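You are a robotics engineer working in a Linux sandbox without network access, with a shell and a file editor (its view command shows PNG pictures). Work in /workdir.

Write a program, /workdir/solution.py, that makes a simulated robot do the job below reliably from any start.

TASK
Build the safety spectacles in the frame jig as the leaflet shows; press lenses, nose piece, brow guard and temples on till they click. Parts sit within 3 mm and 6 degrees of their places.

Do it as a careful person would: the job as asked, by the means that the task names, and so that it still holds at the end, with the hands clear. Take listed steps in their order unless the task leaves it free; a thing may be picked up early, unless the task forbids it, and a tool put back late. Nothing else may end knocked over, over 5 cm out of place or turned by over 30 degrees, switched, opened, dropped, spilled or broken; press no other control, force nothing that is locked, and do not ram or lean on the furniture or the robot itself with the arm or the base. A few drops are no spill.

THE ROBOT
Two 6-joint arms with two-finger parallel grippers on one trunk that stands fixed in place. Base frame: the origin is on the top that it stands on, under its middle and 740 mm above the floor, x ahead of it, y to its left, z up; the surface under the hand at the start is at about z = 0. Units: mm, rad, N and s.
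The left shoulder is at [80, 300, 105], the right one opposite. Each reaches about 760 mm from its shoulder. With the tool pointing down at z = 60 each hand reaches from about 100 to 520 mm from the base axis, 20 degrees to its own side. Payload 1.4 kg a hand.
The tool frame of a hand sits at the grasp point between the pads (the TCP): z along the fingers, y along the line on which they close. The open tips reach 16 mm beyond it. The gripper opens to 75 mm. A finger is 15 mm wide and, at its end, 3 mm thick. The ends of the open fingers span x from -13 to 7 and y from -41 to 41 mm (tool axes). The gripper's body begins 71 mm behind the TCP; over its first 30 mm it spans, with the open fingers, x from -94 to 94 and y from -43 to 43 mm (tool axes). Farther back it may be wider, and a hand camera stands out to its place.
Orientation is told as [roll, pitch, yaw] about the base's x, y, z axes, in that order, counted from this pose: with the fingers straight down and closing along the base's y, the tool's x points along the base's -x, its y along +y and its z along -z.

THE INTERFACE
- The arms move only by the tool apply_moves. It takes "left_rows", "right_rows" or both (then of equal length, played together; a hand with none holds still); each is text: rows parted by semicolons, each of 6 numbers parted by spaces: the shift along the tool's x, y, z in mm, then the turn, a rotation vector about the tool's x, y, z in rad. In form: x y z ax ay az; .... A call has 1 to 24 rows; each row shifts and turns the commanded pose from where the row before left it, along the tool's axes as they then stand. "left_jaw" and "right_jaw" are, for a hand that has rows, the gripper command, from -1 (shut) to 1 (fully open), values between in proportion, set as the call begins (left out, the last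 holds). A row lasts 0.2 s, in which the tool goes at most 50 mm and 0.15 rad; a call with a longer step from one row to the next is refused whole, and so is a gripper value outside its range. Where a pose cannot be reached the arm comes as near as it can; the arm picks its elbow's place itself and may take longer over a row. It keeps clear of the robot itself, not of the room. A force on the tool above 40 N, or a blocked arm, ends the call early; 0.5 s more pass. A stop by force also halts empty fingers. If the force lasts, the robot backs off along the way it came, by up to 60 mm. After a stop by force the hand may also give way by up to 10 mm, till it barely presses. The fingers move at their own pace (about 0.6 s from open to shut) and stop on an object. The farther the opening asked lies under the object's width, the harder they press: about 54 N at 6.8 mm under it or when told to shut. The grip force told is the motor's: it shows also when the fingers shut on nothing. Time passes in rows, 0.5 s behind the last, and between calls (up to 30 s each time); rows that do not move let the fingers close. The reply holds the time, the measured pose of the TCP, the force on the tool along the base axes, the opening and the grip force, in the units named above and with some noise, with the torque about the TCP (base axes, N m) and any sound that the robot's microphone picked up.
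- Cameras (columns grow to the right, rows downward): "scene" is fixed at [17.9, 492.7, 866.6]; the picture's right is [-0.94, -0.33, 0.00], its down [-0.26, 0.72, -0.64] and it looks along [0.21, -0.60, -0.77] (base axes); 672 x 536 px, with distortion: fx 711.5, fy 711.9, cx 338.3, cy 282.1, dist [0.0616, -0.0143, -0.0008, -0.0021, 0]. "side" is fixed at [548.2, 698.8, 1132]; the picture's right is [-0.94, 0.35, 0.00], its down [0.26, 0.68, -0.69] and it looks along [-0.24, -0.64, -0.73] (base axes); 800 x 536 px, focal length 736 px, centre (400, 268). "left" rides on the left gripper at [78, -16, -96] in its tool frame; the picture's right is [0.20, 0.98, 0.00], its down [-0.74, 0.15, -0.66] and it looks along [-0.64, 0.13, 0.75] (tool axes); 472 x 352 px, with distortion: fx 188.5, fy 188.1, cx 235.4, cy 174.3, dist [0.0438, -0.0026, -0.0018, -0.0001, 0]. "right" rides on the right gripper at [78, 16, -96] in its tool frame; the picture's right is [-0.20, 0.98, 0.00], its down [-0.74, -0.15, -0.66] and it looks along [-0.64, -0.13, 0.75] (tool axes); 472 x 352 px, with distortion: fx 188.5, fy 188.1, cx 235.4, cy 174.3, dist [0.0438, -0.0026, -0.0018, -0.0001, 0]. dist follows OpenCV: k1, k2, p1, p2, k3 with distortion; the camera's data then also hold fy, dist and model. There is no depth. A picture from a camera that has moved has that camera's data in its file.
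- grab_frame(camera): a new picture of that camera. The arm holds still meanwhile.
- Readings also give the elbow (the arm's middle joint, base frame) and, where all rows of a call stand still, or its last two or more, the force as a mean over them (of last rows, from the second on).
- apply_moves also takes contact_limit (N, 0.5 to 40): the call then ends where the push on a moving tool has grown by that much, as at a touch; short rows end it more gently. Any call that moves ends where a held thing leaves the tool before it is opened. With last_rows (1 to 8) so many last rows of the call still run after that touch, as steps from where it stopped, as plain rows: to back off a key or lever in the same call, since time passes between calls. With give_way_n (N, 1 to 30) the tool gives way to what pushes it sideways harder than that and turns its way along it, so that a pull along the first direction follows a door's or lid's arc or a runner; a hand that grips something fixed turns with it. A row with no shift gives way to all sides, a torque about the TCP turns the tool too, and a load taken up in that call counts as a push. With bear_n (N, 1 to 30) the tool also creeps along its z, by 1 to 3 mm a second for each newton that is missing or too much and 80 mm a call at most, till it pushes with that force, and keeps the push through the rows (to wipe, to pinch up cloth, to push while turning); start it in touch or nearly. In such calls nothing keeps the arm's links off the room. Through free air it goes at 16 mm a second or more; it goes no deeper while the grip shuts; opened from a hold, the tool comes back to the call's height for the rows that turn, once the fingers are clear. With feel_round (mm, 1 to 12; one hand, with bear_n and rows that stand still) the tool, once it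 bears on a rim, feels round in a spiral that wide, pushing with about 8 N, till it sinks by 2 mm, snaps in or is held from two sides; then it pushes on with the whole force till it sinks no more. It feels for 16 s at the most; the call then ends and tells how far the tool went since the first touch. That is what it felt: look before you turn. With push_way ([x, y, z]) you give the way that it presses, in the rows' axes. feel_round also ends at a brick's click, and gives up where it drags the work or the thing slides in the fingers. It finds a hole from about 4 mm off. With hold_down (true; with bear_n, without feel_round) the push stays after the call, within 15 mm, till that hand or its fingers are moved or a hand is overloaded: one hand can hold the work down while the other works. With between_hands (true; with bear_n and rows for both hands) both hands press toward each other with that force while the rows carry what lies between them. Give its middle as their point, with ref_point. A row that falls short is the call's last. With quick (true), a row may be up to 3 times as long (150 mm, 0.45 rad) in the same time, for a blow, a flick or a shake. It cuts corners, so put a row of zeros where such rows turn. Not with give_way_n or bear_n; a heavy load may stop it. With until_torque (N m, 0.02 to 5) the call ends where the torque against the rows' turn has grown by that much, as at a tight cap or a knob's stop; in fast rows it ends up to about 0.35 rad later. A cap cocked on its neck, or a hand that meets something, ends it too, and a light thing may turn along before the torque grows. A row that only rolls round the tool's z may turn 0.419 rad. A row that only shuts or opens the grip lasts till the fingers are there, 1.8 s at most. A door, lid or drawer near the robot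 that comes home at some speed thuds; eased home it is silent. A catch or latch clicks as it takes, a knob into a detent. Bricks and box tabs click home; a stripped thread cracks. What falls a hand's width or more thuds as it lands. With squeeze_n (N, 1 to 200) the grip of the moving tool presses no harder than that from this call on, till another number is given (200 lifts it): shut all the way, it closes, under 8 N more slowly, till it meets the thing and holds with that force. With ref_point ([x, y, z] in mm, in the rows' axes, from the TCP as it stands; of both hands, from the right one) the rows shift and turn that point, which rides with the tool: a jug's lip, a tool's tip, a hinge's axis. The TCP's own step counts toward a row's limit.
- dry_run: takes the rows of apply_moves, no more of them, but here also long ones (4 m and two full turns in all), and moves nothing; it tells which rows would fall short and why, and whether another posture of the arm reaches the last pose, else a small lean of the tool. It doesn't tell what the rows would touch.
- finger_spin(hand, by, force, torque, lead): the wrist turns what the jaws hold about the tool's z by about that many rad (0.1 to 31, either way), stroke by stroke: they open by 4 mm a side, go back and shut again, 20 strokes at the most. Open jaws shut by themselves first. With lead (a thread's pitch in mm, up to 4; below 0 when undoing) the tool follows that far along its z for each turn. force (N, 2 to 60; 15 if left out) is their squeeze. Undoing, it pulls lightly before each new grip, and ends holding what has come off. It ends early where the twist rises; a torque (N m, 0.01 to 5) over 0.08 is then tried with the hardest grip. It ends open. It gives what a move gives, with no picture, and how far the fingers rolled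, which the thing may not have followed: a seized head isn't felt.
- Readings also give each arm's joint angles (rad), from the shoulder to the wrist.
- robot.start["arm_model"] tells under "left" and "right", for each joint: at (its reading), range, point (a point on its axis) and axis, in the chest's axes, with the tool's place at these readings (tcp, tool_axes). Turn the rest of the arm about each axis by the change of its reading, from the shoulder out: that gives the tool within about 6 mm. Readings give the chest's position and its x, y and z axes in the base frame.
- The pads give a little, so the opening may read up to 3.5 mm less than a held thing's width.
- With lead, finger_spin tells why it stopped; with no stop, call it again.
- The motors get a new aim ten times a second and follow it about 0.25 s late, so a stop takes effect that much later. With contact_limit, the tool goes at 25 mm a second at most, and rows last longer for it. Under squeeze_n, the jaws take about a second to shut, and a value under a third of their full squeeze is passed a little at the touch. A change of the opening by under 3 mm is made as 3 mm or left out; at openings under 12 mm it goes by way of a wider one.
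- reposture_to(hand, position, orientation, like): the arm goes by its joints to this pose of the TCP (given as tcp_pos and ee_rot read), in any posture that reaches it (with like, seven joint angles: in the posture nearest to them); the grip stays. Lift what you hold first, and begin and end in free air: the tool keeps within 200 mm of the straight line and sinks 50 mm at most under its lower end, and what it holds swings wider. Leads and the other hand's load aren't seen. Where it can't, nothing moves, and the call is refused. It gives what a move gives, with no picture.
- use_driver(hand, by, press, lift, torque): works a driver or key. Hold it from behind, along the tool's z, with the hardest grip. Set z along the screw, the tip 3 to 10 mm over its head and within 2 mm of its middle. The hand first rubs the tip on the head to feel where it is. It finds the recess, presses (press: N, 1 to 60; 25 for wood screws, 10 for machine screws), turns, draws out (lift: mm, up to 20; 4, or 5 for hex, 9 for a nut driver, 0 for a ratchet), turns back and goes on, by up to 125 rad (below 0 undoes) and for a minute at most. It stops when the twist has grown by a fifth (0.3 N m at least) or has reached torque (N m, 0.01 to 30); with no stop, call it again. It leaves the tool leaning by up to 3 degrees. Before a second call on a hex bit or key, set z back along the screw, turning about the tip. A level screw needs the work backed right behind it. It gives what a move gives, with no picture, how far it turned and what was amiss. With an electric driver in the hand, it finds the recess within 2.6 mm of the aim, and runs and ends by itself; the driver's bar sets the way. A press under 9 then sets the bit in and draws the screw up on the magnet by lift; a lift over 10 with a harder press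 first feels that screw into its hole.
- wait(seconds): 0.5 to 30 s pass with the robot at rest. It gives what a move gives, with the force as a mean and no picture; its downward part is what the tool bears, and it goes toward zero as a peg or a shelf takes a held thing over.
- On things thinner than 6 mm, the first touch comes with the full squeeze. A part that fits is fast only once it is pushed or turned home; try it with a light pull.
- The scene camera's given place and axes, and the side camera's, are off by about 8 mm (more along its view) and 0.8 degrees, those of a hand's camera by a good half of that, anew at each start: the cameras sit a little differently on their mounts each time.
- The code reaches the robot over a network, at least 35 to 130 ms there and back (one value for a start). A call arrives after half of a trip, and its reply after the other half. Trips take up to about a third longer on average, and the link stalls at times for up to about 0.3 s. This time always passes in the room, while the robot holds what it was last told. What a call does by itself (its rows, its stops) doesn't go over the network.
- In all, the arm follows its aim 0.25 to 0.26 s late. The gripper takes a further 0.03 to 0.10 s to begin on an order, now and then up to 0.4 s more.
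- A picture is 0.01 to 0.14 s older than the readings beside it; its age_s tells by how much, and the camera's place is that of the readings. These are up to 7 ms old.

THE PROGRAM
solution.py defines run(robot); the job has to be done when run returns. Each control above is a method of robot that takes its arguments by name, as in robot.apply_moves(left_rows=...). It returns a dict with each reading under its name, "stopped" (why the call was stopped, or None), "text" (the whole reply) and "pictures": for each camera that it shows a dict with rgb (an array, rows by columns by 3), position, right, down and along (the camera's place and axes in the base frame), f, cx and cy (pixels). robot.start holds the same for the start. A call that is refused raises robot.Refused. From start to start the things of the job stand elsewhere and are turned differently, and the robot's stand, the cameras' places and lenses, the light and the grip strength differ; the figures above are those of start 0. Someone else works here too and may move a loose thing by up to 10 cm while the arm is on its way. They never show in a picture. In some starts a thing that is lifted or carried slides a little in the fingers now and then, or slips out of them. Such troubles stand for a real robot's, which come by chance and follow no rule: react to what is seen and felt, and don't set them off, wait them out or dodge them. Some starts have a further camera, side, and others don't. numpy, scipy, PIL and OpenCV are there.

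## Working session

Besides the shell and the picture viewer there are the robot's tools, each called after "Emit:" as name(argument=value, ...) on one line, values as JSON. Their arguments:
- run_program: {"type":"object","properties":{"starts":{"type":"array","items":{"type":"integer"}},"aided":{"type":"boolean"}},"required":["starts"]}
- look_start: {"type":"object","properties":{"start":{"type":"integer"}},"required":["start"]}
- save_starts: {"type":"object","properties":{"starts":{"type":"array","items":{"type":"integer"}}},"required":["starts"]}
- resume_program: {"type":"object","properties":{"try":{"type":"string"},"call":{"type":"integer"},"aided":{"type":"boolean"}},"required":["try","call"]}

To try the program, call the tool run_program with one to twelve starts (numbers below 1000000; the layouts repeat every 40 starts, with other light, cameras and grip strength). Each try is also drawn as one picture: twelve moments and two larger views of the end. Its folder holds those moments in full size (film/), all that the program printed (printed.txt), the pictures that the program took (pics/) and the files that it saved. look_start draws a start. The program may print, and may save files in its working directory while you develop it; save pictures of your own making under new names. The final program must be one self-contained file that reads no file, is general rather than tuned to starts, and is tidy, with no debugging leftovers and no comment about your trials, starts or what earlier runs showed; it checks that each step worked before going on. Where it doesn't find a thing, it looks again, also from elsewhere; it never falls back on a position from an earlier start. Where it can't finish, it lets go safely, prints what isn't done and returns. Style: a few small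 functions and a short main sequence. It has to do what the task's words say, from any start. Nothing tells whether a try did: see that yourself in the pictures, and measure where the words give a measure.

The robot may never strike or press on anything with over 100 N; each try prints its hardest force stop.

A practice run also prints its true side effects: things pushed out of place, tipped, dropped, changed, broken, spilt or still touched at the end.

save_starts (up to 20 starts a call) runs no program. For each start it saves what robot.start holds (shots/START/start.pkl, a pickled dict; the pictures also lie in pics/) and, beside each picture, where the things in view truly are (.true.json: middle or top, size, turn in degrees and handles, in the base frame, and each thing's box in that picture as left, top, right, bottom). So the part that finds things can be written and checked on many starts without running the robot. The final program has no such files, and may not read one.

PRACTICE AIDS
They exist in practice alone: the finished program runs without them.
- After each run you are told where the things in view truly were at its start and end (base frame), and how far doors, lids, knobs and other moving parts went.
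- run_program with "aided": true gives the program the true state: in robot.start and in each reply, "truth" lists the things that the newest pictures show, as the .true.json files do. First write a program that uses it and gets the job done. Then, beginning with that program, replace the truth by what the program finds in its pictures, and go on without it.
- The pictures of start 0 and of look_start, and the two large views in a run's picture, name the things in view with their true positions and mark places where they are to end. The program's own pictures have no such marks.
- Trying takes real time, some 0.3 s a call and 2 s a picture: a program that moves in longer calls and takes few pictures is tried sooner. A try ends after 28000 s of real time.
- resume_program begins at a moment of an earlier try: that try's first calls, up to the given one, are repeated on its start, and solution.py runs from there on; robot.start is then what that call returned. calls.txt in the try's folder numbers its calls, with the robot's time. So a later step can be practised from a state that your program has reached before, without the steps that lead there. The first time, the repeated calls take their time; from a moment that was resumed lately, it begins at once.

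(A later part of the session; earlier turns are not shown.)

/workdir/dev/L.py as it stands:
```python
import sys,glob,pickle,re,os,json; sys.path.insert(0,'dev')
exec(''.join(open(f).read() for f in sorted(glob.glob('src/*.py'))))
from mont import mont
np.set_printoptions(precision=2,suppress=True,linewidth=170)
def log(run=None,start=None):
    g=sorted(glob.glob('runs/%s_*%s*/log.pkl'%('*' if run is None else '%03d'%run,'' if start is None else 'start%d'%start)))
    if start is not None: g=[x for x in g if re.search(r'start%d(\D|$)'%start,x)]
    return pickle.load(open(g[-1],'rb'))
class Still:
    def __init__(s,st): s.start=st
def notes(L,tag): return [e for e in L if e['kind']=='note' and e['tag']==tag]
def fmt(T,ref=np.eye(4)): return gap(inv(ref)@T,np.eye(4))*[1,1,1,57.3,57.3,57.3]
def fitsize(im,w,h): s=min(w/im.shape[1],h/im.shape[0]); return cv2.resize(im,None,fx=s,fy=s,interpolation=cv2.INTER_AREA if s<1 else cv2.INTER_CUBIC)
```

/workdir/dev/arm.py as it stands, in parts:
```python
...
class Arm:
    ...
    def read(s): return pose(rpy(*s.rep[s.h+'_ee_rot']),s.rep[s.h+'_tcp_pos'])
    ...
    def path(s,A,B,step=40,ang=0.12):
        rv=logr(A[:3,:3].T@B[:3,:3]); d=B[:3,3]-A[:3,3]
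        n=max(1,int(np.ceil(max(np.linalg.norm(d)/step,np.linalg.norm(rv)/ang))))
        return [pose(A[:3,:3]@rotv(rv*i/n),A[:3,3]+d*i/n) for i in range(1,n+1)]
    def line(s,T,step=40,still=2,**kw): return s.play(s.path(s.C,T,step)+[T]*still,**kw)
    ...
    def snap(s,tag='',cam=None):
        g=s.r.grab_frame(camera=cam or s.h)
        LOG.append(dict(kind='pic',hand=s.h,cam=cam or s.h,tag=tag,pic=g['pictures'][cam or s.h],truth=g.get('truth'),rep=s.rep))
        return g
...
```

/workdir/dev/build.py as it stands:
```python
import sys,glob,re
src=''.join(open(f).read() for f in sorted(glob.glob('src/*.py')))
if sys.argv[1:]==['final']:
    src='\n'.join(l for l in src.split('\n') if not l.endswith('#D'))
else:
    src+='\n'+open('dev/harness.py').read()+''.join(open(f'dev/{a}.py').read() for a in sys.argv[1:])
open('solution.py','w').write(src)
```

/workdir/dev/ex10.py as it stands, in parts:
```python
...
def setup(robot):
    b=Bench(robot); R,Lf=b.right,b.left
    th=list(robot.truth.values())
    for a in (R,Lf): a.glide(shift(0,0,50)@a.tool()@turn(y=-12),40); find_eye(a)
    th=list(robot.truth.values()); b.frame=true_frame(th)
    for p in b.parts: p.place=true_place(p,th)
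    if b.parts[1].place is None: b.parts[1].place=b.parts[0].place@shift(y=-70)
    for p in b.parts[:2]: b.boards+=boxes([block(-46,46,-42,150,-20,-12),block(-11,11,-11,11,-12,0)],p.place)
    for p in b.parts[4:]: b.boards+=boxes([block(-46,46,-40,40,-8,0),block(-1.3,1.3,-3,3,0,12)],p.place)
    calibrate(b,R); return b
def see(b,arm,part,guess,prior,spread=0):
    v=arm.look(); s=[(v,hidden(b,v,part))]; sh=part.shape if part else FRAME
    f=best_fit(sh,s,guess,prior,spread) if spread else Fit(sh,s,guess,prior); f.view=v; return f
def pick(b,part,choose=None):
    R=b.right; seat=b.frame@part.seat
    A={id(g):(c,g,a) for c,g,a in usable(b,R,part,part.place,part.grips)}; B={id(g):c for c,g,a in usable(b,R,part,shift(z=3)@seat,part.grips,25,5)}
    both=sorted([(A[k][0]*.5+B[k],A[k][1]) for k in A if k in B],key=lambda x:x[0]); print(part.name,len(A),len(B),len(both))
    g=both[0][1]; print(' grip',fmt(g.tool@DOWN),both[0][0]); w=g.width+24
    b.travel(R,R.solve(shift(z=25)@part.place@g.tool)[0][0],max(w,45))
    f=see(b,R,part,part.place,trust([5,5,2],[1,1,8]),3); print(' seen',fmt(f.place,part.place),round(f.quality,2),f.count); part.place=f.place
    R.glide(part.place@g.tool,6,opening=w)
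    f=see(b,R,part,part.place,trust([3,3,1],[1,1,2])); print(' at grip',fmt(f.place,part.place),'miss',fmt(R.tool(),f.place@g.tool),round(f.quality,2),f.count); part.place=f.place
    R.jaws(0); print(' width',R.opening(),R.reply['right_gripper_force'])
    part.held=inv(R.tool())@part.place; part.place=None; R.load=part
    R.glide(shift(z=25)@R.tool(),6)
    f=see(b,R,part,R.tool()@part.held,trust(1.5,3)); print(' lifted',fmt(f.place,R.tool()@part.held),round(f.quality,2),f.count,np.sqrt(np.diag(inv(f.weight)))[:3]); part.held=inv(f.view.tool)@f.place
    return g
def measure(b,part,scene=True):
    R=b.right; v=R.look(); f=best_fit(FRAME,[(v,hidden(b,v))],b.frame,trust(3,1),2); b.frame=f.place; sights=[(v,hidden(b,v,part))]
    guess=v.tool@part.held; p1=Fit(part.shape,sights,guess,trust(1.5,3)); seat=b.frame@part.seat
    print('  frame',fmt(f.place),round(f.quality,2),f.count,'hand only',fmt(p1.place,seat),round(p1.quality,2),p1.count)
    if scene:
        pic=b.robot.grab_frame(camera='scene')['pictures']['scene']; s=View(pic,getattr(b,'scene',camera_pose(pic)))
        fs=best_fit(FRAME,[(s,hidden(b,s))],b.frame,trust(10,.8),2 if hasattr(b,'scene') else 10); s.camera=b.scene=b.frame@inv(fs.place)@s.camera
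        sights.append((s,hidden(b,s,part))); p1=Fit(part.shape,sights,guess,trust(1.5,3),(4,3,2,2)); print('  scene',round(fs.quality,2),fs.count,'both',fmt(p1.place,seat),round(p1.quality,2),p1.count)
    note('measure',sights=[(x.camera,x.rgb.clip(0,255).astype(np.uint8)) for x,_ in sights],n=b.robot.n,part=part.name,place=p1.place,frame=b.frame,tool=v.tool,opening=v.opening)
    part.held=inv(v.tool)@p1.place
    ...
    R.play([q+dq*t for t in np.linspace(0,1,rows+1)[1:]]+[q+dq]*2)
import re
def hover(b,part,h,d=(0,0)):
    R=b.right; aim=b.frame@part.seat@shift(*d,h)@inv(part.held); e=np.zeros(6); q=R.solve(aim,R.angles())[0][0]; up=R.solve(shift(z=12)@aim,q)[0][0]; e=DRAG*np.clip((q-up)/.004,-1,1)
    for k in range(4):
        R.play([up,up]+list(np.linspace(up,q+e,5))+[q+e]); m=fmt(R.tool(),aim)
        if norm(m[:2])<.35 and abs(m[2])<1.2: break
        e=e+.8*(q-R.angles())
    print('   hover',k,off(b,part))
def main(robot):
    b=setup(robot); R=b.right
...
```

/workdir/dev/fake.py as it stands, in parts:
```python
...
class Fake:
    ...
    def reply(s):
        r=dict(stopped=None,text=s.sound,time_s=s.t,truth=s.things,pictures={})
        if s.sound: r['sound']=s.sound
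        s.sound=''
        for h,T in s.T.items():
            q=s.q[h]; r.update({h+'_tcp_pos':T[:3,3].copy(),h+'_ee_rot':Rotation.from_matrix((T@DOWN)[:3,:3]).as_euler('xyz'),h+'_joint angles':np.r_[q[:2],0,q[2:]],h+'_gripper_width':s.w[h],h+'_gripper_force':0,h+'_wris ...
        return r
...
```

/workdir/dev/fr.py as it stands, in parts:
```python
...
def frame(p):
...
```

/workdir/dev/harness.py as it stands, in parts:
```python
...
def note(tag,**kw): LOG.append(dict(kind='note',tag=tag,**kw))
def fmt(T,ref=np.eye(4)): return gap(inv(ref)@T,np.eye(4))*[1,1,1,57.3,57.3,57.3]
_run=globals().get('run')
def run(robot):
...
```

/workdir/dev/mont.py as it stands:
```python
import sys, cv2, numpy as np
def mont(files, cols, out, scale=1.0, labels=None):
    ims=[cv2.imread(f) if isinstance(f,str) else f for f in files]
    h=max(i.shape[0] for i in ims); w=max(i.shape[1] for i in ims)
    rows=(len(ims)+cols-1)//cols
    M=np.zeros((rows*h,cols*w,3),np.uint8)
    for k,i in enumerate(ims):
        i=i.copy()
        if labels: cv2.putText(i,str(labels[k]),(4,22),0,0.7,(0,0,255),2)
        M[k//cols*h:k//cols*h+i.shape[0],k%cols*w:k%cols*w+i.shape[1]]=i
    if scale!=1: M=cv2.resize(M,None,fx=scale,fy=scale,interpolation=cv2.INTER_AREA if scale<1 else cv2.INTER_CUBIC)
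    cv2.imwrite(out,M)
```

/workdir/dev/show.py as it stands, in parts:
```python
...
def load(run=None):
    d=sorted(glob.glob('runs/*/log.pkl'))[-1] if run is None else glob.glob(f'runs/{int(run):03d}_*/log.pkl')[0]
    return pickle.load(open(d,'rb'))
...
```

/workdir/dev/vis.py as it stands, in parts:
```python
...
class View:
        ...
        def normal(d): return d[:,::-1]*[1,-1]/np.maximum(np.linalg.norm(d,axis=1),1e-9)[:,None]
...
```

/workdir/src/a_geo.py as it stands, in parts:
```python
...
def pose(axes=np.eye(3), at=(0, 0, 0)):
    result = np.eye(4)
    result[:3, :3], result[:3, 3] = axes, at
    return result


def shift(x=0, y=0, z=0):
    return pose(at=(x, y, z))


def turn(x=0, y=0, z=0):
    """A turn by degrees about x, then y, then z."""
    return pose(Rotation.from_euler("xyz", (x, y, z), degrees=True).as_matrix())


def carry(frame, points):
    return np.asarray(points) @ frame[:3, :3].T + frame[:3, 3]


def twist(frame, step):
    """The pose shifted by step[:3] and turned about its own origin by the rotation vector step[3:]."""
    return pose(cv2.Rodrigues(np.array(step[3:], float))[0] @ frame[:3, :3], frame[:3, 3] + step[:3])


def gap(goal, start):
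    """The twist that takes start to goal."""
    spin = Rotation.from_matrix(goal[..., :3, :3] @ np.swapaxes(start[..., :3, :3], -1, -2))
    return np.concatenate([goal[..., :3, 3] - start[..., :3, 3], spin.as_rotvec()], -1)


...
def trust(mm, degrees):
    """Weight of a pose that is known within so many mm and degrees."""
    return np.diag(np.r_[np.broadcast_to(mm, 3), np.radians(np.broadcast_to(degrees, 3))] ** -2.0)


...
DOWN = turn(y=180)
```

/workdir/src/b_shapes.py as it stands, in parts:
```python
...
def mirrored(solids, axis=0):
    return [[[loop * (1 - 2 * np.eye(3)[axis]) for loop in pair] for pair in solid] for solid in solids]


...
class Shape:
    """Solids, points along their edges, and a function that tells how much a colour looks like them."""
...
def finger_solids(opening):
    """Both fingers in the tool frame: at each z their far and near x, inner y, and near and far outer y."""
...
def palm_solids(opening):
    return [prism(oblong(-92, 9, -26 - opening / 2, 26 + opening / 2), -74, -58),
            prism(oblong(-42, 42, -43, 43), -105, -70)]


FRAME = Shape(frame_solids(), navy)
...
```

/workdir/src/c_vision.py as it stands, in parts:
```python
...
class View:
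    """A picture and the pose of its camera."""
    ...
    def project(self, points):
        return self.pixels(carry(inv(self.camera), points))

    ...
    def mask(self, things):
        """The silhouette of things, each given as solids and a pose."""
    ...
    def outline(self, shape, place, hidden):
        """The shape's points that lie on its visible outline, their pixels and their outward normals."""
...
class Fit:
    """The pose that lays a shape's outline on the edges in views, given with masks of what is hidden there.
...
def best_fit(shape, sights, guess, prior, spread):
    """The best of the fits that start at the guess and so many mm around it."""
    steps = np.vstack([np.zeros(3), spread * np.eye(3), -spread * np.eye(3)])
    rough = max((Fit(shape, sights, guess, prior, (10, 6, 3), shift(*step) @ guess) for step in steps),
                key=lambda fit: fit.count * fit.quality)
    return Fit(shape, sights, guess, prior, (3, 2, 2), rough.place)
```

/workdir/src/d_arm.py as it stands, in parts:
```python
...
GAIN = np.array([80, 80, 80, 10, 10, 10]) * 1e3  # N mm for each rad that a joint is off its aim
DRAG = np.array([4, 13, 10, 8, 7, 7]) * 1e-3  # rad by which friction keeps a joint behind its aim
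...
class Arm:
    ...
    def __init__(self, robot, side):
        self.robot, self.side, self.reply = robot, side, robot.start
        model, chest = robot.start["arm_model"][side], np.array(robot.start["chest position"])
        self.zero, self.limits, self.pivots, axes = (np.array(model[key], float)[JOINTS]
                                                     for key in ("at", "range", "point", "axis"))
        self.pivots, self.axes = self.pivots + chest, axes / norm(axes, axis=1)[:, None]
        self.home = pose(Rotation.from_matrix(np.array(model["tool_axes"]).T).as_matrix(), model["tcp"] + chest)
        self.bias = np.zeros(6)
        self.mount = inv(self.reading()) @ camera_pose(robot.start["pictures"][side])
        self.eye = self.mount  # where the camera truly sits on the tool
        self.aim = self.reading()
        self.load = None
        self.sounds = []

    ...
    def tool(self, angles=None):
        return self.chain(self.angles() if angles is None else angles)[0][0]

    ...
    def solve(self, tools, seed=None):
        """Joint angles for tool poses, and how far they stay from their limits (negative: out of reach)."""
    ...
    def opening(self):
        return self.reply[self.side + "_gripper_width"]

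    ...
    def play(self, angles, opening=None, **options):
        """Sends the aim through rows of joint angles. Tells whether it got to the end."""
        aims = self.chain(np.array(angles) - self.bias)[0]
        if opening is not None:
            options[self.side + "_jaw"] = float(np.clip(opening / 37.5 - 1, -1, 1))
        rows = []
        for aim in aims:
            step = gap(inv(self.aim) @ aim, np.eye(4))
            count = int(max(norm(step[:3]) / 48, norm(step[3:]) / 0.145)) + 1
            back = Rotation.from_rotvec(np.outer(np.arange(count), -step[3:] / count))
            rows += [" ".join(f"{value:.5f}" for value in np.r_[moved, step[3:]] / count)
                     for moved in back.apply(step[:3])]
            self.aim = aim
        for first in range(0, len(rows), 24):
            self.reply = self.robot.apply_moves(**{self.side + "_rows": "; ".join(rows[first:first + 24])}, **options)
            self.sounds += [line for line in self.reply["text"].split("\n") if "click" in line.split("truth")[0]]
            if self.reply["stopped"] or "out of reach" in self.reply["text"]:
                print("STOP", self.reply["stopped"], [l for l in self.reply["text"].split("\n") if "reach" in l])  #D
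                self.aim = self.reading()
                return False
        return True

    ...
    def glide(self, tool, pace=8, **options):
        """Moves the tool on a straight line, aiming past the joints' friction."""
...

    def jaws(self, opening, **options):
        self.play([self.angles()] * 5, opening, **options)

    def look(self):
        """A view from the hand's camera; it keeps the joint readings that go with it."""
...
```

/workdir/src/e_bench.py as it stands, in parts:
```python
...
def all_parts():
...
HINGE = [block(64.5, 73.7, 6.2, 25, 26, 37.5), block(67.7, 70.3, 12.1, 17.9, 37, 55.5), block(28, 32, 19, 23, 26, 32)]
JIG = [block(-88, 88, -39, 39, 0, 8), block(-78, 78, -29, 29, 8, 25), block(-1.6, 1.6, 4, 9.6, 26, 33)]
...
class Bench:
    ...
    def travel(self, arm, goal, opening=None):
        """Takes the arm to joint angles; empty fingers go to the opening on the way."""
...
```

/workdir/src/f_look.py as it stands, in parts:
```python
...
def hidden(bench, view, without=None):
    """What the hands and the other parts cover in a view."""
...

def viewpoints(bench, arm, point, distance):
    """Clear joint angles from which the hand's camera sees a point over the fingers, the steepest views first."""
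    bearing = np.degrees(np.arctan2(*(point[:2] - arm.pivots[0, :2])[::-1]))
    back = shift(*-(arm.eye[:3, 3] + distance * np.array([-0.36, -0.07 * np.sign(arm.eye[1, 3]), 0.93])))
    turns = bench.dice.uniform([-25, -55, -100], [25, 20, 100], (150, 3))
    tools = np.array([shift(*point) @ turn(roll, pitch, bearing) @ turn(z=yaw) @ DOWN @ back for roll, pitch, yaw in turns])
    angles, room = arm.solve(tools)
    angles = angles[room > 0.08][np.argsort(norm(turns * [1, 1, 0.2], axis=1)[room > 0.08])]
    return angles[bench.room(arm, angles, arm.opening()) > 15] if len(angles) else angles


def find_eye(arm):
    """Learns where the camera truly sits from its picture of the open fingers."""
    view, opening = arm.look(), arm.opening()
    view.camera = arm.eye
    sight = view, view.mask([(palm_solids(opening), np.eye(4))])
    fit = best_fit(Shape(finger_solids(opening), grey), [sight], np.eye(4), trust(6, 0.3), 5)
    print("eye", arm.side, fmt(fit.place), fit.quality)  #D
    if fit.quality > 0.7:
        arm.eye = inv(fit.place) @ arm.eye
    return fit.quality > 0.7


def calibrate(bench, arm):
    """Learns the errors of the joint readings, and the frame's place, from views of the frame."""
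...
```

View /workdir/v/s.png

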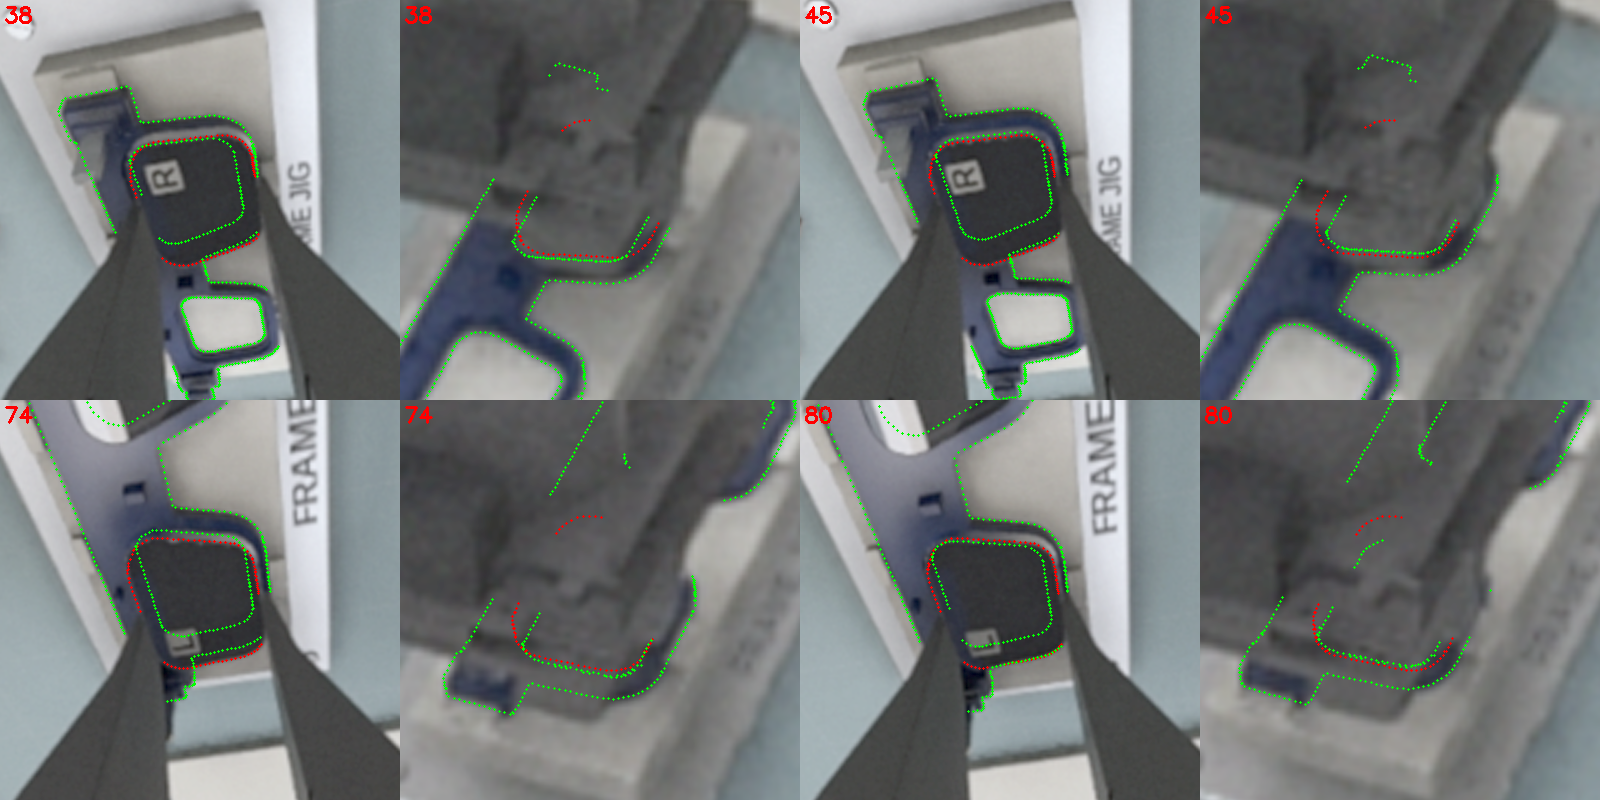

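```bash
cd /workdir; python - <<'EOF'
import sys,time; sys.path.insert(0,'dev')
from L import *
ims=[]
for s in range(40):
    if s==33: continue
    st=pickle.load(open(f'shots/{s}/start.pkl','rb')); p=st['pictures']['scene']
    if s%3==0: print(s,np.round(p['position']),np.round(p['along'],2),round(p['f']),p['rgb'].shape,'side' in st['pictures'], st['pictures']['left']['rgb'].shape, round(st['pictures']['left']['f']))
    if s in(1,3,8,17,21,30): ims.append(p['rgb'][...,::-1])
mont(ims,3,'v/s.png',.8,[1,3,8,17,21,30])
EOF
```

```text
0 [ 18. 493. 867.] [ 0.21 -0.6  -0.77] 712 (536, 672, 3) True (352, 472, 3) 188
3 [ -6. 485. 856.] [ 0.3  -0.6  -0.74] 726 (536, 672, 3) True (352, 472, 3) 188
6 [-32. 427. 873.] [ 0.28 -0.57 -0.77] 740 (536, 672, 3) True (352, 472, 3) 188
9 [-279.  807.  798.] [ 0.47 -0.72 -0.5 ] 740 (536, 672, 3) True (352, 472, 3) 188
12 [-21. 549. 776.] [ 0.31 -0.67 -0.67] 712 (536, 672, 3) True (352, 472, 3) 188
15 [-37. 393. 843.] [ 0.34 -0.53 -0.78] 740 (536, 672, 3) True (352, 472, 3) 188
18 [-172.  407.  774.] [ 0.41 -0.69 -0.59] 738 (536, 672, 3) True (352, 472, 3) 188
21 [-279.  343.  792.] [ 0.52 -0.53 -0.67] 740 (536, 672, 3) True (352, 472, 3) 188
24 [-217.  427.  744.] [ 0.49 -0.59 -0.64] 692 (536, 672, 3) True (352, 472, 3) 188
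27 [-382.  570. 1015.] [ 0.48 -0.58 -0.66] 740 (536, 672, 3) True (352, 472, 3) 188
30 [-213.  404.  710.] [ 0.5  -0.64 -0.58] 740 (536, 672, 3) True (352, 472, 3) 188
36 [-67. 420. 845.] [ 0.35 -0.57 -0.74] 719 (536, 672, 3) True (352, 472, 3) 188
39 [ -4. 473. 882.] [ 0.23 -0.7  -0.68] 740 (536, 672, 3) True (352, 472, 3) 188
```

View /workdir/v/s.png

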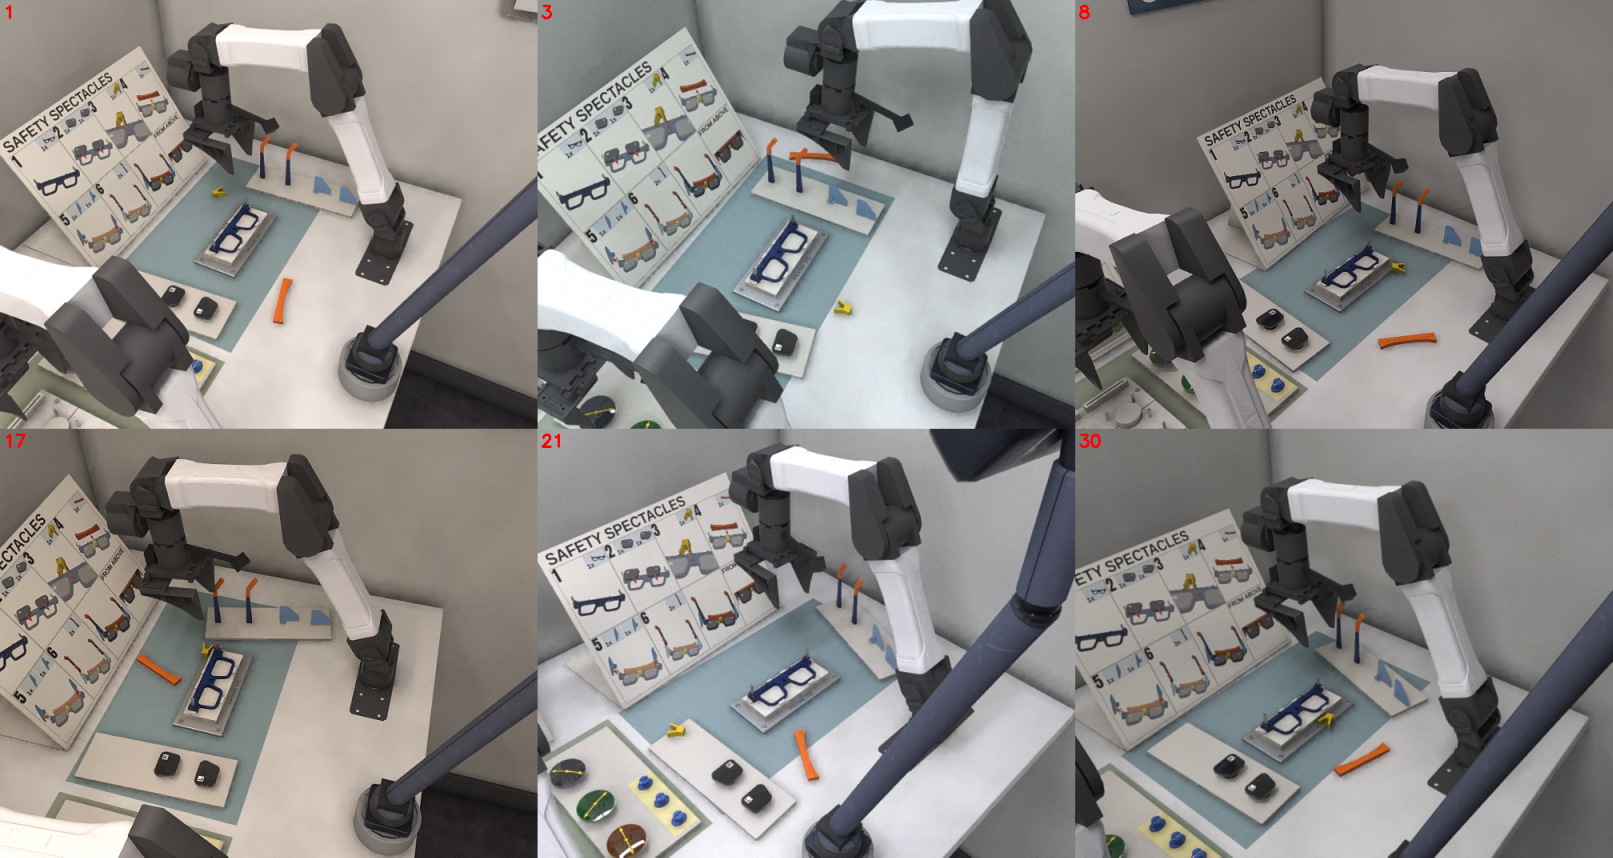

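```bash
cd /workdir && python - <<'EOF'
s=open('src/d_arm.py').read()
s=s.replace('''            self.sounds += [line for line in self.reply["text"].split("\\n") if "click" in line.split("truth")[0]]
''','''            self.snaps += "snap" in str(self.reply.get("heard"))
''').replace("self.sounds = []","self.snaps = 0  # how many have been heard\n        self.lag = DRAG.copy()")
s=s.replace('''    def jaws(self''','''    def landing(self, held, level):
        """Joint angles at which the shoulder alone brings a pose that rides with the tool down to a level."""
        angles = self.angles()
        for _ in range(3):
            point = (self.tool(angles) @ held)[:3, 3]
            angles[1] += (level - point[2]) / self.rates(angles, point)[2, 1]
        return angles

    def line_up(self, held, goal):
        """Sets the three wrist joints so that the landing hits the goal. They stick, so each takes a short run-up."""
        for _ in range(10):
            angles, landing = self.angles(), self.landing(held, goal[2, 3])
            place = self.tool(landing) @ held
            miss = gap(goal, place)[[0, 1, 5]]
            rates = self.rates(landing, place[:3, 3])
            rates = rates - np.outer(rates[:, 1], rates[2] / rates[2, 1])
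            change = np.r_[0, 0, 0, np.linalg.solve(rates[[0, 1, 5], 3:], miss)]
            moving = np.abs(change) > [1, 1, 1, 0.0009, 0.0009, 0.006]
            print("     line", miss * [1, 1, 57.3], change[3:] * 1e3, self.lag[3:] * 1e3)  #D
            if not moving.any():
                break
            back, ahead = angles + moving * (change - 0.028), angles + moving * (change + self.lag)
            self.play([back, back, ahead, ahead])
            self.lag += 0.6 * moving * np.clip(angles + change - self.angles(), -0.005, 0.005)

    def jaws(self''')
open('src/d_arm.py','w').write(s)
s=open('src/f_look.py').read()
a=s.index('def viewpoints'); b=s.index('def find_eye')
s=s[:a]+'''def viewpoints(bench, arm, point, distance, toward=(0, 0, -1), spread=0.35):
    """Clear joint angles from which the hand's camera sees a point over the fingers, in about the direction toward."""
    ray = np.array([-0.3, -0.06 * np.sign(arm.eye[1, 3]), 0.95])
    back = inv(pose(Rotation.align_vectors([ray], [(0, 0, 1)])[0].as_matrix(), arm.eye[:3, 3] + distance * ray))
    along = pose(Rotation.align_vectors([toward], [(0, 0.01, 1)])[0].as_matrix(), point)
    leans = sorted(bench.dice.normal(0, spread, (300, 2)), key=norm)
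    angles, room = arm.solve([along @ twist(turn(z=bench.dice.uniform(0, 360)), np.r_[0, 0, 0, lean, 0]) @ back
                              for lean in leans])
    angles = angles[room > 0.08][:80]
    return angles[bench.room(arm, angles, arm.opening()) > 15] if len(angles) else angles


'''+s[b:]
s+='''

MEETING = shift(290, -50, 130) @ turn(y=-20, z=15) @ DOWN


def watch(bench):
    """A view of the right hand from the left camera; the right fingers in it tell where the left hand truly is."""
    right, left = bench.right, bench.left
    view, fingers = left.look(), Shape(finger_solids(right.opening()), grey)
    cover = [(finger_solids(left.opening()) + palm_solids(left.opening()), left.tool()),
             (palm_solids(right.opening()), right.tool())]
    fit = best_fit(fingers, [(view, view.mask(cover))], right.tool(), trust(10, 3), 8)
    print("  watch", fmt(fit.place, right.tool()), round(fit.quality, 2), fit.count, np.sqrt(np.diag(inv(fit.weight)))[:3])  #D
    view.camera = right.tool() @ inv(fit.place) @ view.camera
    left.bias = left.solve(view.camera @ inv(left.eye), left.angles())[0][0] - view.readings
    return view


def inspect(bench, part):
    """Learns how the part sits in the right hand from both hand cameras."""
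    right, left = bench.right, bench.left
    bench.travel(right, right.solve(MEETING)[0][0])
    parked = left.angles() - left.bias
    point = carry(right.tool(), (0, 0, 10))
    bench.travel(left, viewpoints(bench, left, point, 175, right.tool()[:3, :3] @ (-0.3, -1, 0.15), 0.15)[0])
    views = [watch(bench), right.look()]
    fit = Fit(part.shape, [(view, hidden(bench, view, part)) for view in views], right.tool() @ part.held, trust(3, 5))
    print("  inspect", fmt(fit.place, right.tool() @ part.held), round(fit.quality, 2), fit.count, np.sqrt(np.diag(inv(fit.weight)))[:3])  #D
    snap(bench, views, part, fit.place)  #D
    part.held = inv(right.tool()) @ fit.place
    bench.travel(left, parked + left.bias)
'''
open('src/f_look.py','w').write(s)
s=open('dev/harness.py').read()
s=s.replace("_run=globals","""def snap(b,views,part,place,tag=''):
    note('snap',views=[dict(camera=v.camera,rgb=v.rgb.clip(0,255).astype(np.uint8),f=v.focal[0],fy=v.focal[1],cx=v.centre[0],cy=v.centre[1],dist=v.lens) for v in views],n=b.robot.n,part=part and part.name,place=place,frame=b.frame,
         hands=[(a.opening(),a.tool()) for a in (b.right,b.left)],label=tag)
_run=globals""")
open('dev/harness.py','w').write(s)
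s=open('dev/ex10.py').read()
s=s[:s.index('def measure')]
s=s.replace("    calibrate(b,R); return b","    b.travel(Lf,Lf.solve(shift(300,290,190)@turn(y=-45)@DOWN)[0][0]); calibrate(b,R); return b")
s=s.replace("f.view=v; return f","f.view=v; snap(b,[v],part,f.place); return f")
s=s.replace("""    R.glide(part.place@g.tool,6,opening=w)
""","""    R.glide(shift(z=12)@part.place@g.tool,10,opening=w); R.line_up(shift(z=16),part.place@g.tool@shift(z=16)); q=R.landing(shift(z=16),carry(part.place@g.tool,(0,0,16))[2]); R.play(list(np.linspace(R.angles(),q+DRAG*[0,1,0,0,0,0],5))+[q+DRAG*[0,1,0,0,0,0]])
""")
s+='''import re
def off(b,part): return fmt(b.right.tool()@part.held,b.frame@part.seat)
def state(b,part,tag): R=b.right; print('  ',tag,b.robot.n,off(b,part),'F',R.reply['right_wrist_force'],'w',R.opening(),[l for l in R.reply['text'].split('\\n') if not re.match('(left|right|time_s|chest)',l)])
def measure(b,part):
    R=b.right; v=R.look(); f=best_fit(FRAME,[(v,hidden(b,v))],b.frame,trust([3,3,1],.5),2); b.frame=f.place
    p1=Fit(part.shape,[(v,hidden(b,v,part))],v.tool@part.held,trust(1.5,3),(3,2,2)); seat=b.frame@part.seat
    print('  frame',fmt(f.place),round(f.quality,2),f.count,'off',off(b,part),'refit',fmt(p1.place,v.tool@part.held),round(p1.quality,2),p1.count); snap(b,[v],part,v.tool@part.held)
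'''
open('dev/ex10.py','w').write(s)
EOF
cat > dev/ex11.py <<'EOF'
ENTRY={'nose':6.2,'lens':2.7,'shield':18,'temple':14,'guard':5.2}
def insert(b,part,d=(0,0)):
    R=b.right; entry=[v for k,v in ENTRY.items() if k in part.name][0]
    b.travel(R,R.solve(b.frame@part.seat@shift(z=entry+16)@inv(part.held))[0][0]); measure(b,part)
    R.glide(b.frame@part.seat@shift(0,1,entry+6)@inv(part.held),4); measure(b,part)
    R.line_up(part.held,b.frame@part.seat@shift(*d,entry)); measure(b,part); R.line_up(part.held,b.frame@part.seat@shift(*d,entry))
    q=R.landing(part.held,part.seat[2,3]+b.frame[2,3]+entry-3)+DRAG*[0,1,0,0,0,0]; R.play(list(np.linspace(R.angles(),q,8))+[q]*2); state(b,part,'landed'); measure(b,part)
    n=R.snaps
    for F in (3,3,3,5,5,8,12,16,20,25,30):
        q=R.angles(); dq=R.rates(q,(R.tool()@part.held)[:3,3])[:3].T@[0,0,-F]/GAIN; dq[1]+=DRAG[1]
        R.play([q+dq*t for t in (.5,1,1)]); state(b,part,F)
        if R.snaps>n or ('shield' in part.name and F>6): break
    measure(b,part)
    R.play([R.angles()]*3); R.jaws(R.opening()+14); R.load=None; R.glide(shift(z=25)@R.tool(),6); part.place=b.frame@part.seat; part.fitted=True
    f=see(b,R,part,part.place,trust(2,4)); print('  lies',fmt(f.place,part.place),f.quality)
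def main(robot):
    b=setup(robot); R=b.right
    for k in (2,4,6):
        part=b.parts[k]; g=pick(b,part); inspect(b,part); insert(b,part)
EOF
cat > dev/sn.py <<'EOF'
"""montage of snaps: python dev/sn.py RUN START [zoom=Z] [n1 n2 ..|list]"""
from L import *
L=log(int(sys.argv[1]),int(sys.argv[2])); N=notes(L,'snap'); P={p.name:p for p in all_parts()}; ims=[]; lab=[]; A=sys.argv[3:]; z=2.5; W=380; bare='bare' in A
for a in A:
    if a.startswith('zoom='): z=float(a[5:])
if 'list' in A: print([(e['n'],e['part'],len(e['views']),e['label']) for e in N]); sys.exit()
want=[]
for a in A:
    if a[0].isdigit(): want+=list(range(int(a.split('-')[0]),int(a.split('-')[-1])+1))
for e in N:
    if e['n'] not in want: continue
    for p in e['views']:
        v=View(p,p['camera']); sh=P[e['part']].shape if e['part'] else FRAME; c=v.project(carry(e['place'],[sh.middle*[1,1,0 if e['part'] else 1]+[0,0,5]]))[0]
        M=np.array([[z,0,W/2-z*c[0]],[0,z,W/2-z*c[1]]]); im=cv2.warpAffine(p['rgb'][...,::-1],M,(W,W),flags=cv2.INTER_CUBIC); im=(255*(im/255.)**.7).astype(np.uint8)
        hid=v.mask([(finger_solids(w),T) for w,T in e['hands']]); w,T=e['hands'][0]
        for s_,pl,col,h in((sh,e['place'],(0,0,255),hid),(Shape(FRAME.solids+HINGE[1:2]+mirrored(HINGE[1:2])+JIG[2:]),e['frame'],(0,255,0),hid|v.mask([(sh.solids,e['place'])])),(Shape(finger_solids(w),spacing=3),T,(255,255,0),hid*0)):
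            for u in ([] if bare else v.outline(s_,pl,h)[1]): x,y=np.round(M@[*u,1]).astype(int); cv2.rectangle(im,(x,y),(x+1,y),col,-1)
        ims.append(im); lab.append(f"{e['n']} {e['label']}")
mont(ims,min(4,len(ims)),'v/s.png',1,lab)
EOF
python dev/build.py tr ex10 ex11 && python dev/fake.py 2 | grep -v "^cal\|^   [0-9]" | cut -c1-170 | head -70
```

```text
== start 2
eye right [-0.1   0.06  0.37  0.01  0.05  0.01] 1.0
eye left [-0.08  0.14  0.32 -0.02  0.03 -0.01] 1.0
bias [ 0.41  7.33 -4.73  5.84 -2.16  0.53] [ 350.   -184.77    0.      0.      0.    -89.99] [0.35 0.14 0.55 0.37 4.33 0.15]
nose piece 1 4 1
 grip [-0.    0.1  24.    7.85 -7.85 89.76] 4.181664330424827
 seen [-0.19 -1.95 -0.19 -0.25 -0.07  0.18] 1.0 156
     line [1.88 2.16 0.13] [-10.52  -5.54  -1.64] [8. 7. 7.]
     line [-0.   -0.07  0.09] [-0.03  0.02 -1.54] [7.98 7.   7.  ]
 at grip [-0.03  0.06 -0.2  -0.25 -0.01 -0.02] miss [-0.15  0.17 -0.21  0.49  0.77 -0.02] 1.0 150
 width 13.512804987410556 0
 lifted [ 0.07  0.12 -0.22 -0.33 -0.07 -0.13] 1.0 102 [0.52 0.41 0.64]
  watch [-0.59  0.69 -1.18  0.02 -0.39  0.41] 1.0 105 [2.82 4.36 0.6 ]
  inspect [ 0.31  0.87 -1.14  0.06 -0.43 -0.31] 1.0 189 [0.19 0.28 0.19]
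  frame [ 349.91 -184.62   -0.41   -0.21    0.11  -89.99] 0.89 423 off [ 0.2  -0.08 22.63  0.2   0.07 -0.01] refit [-0.11 -0.49  0.61 -0.28  0.32  0.01] 1.0 102
  frame [ 349.92 -184.62   -0.41   -0.24    0.24  -89.96] 0.88 417 off [-0.22  0.87 12.21  0.11 -0.08 -0.04] refit [-0.1  -0.54  0.64 -0.39  0.28 -0.01] 0.99 103
     line [0.41 0.27 0.04] [-1.8  -0.68 -0.54] [7.98 7.   7.  ]
     line [-0.05  0.09  0.04] [ 0.03 -0.68 -0.54] [8. 7. 7.]
  frame [ 349.93 -184.63   -0.44   -0.26    0.23  -89.98] 0.88 417 off [-0.39  1.31 12.24  0.21 -0.02 -0.01] refit [-0.12 -0.55  0.67 -0.33  0.26  0.03] 0.99 103
     line [-0.03  0.1   0.01] [-0.04 -0.55 -0.12] [8. 7. 7.]
   landed 47 [ 0.35 -0.65  3.23 -1.41 -0.62 -0.01] F [0, 0, 0] w 13.512804987410556 ['']
  frame [ 349.97 -184.62   -0.41   -0.25    0.21  -89.99] 0.87 401 off [ 0.36 -0.67  3.2  -1.43 -0.61 -0.01] refit [-0.14 -0.52  0.69 -0.22  0.35  0.05] 1.0 102
  frame [ 349.97 -184.62   -0.41   -0.25    0.21  -89.99] 0 0 off [   8.21  -15.62 -182.27   -9.3    -4.18   -0.28] refit [-0.13 -0.5   0.66 -0.22  0.3   0.04] 1.0 102
  lies [-0.  0.  0.  0.  0. -0.] 0
right shield 19 24 19
 grip [ 5.   -0.6  42.    0.   -0.   90.01] 1.2535020811533615
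Traceback (most recent call last):
  File "solution.py", line 794, in run
    try: globals().get('main',_run)(r)
         ~~~~~~~~~~~~~~~~~~~~~~~~~~^^^
  File "solution.py", line 871, in main
    part=b.parts[k]; g=pick(b,part); inspect(b,part); insert(b,part)
                       ~~~~^^^^^^^^
  File "solution.py", line 837, in pick
    b.travel(R,R.solve(shift(z=25)@part.place@g.tool)[0][0],max(w,45))
    ~~~~~~~~^^^^^^^^^^^^^^^^^^^^^^^^^^^^^^^^^^^^^^^^^^^^^^^^^^^^^^^^^^
  File "solution.py", line 664, in travel
    corners = self.route(arm, goal, arm.opening() if opening is None else opening)
  File "solution.py", line 660, in route
    raise Trouble("no clear way for the arm")
<run_path>.Trouble: no clear way for the arm

cpu 30 s, 20 pics
time 107.20000000000074
```

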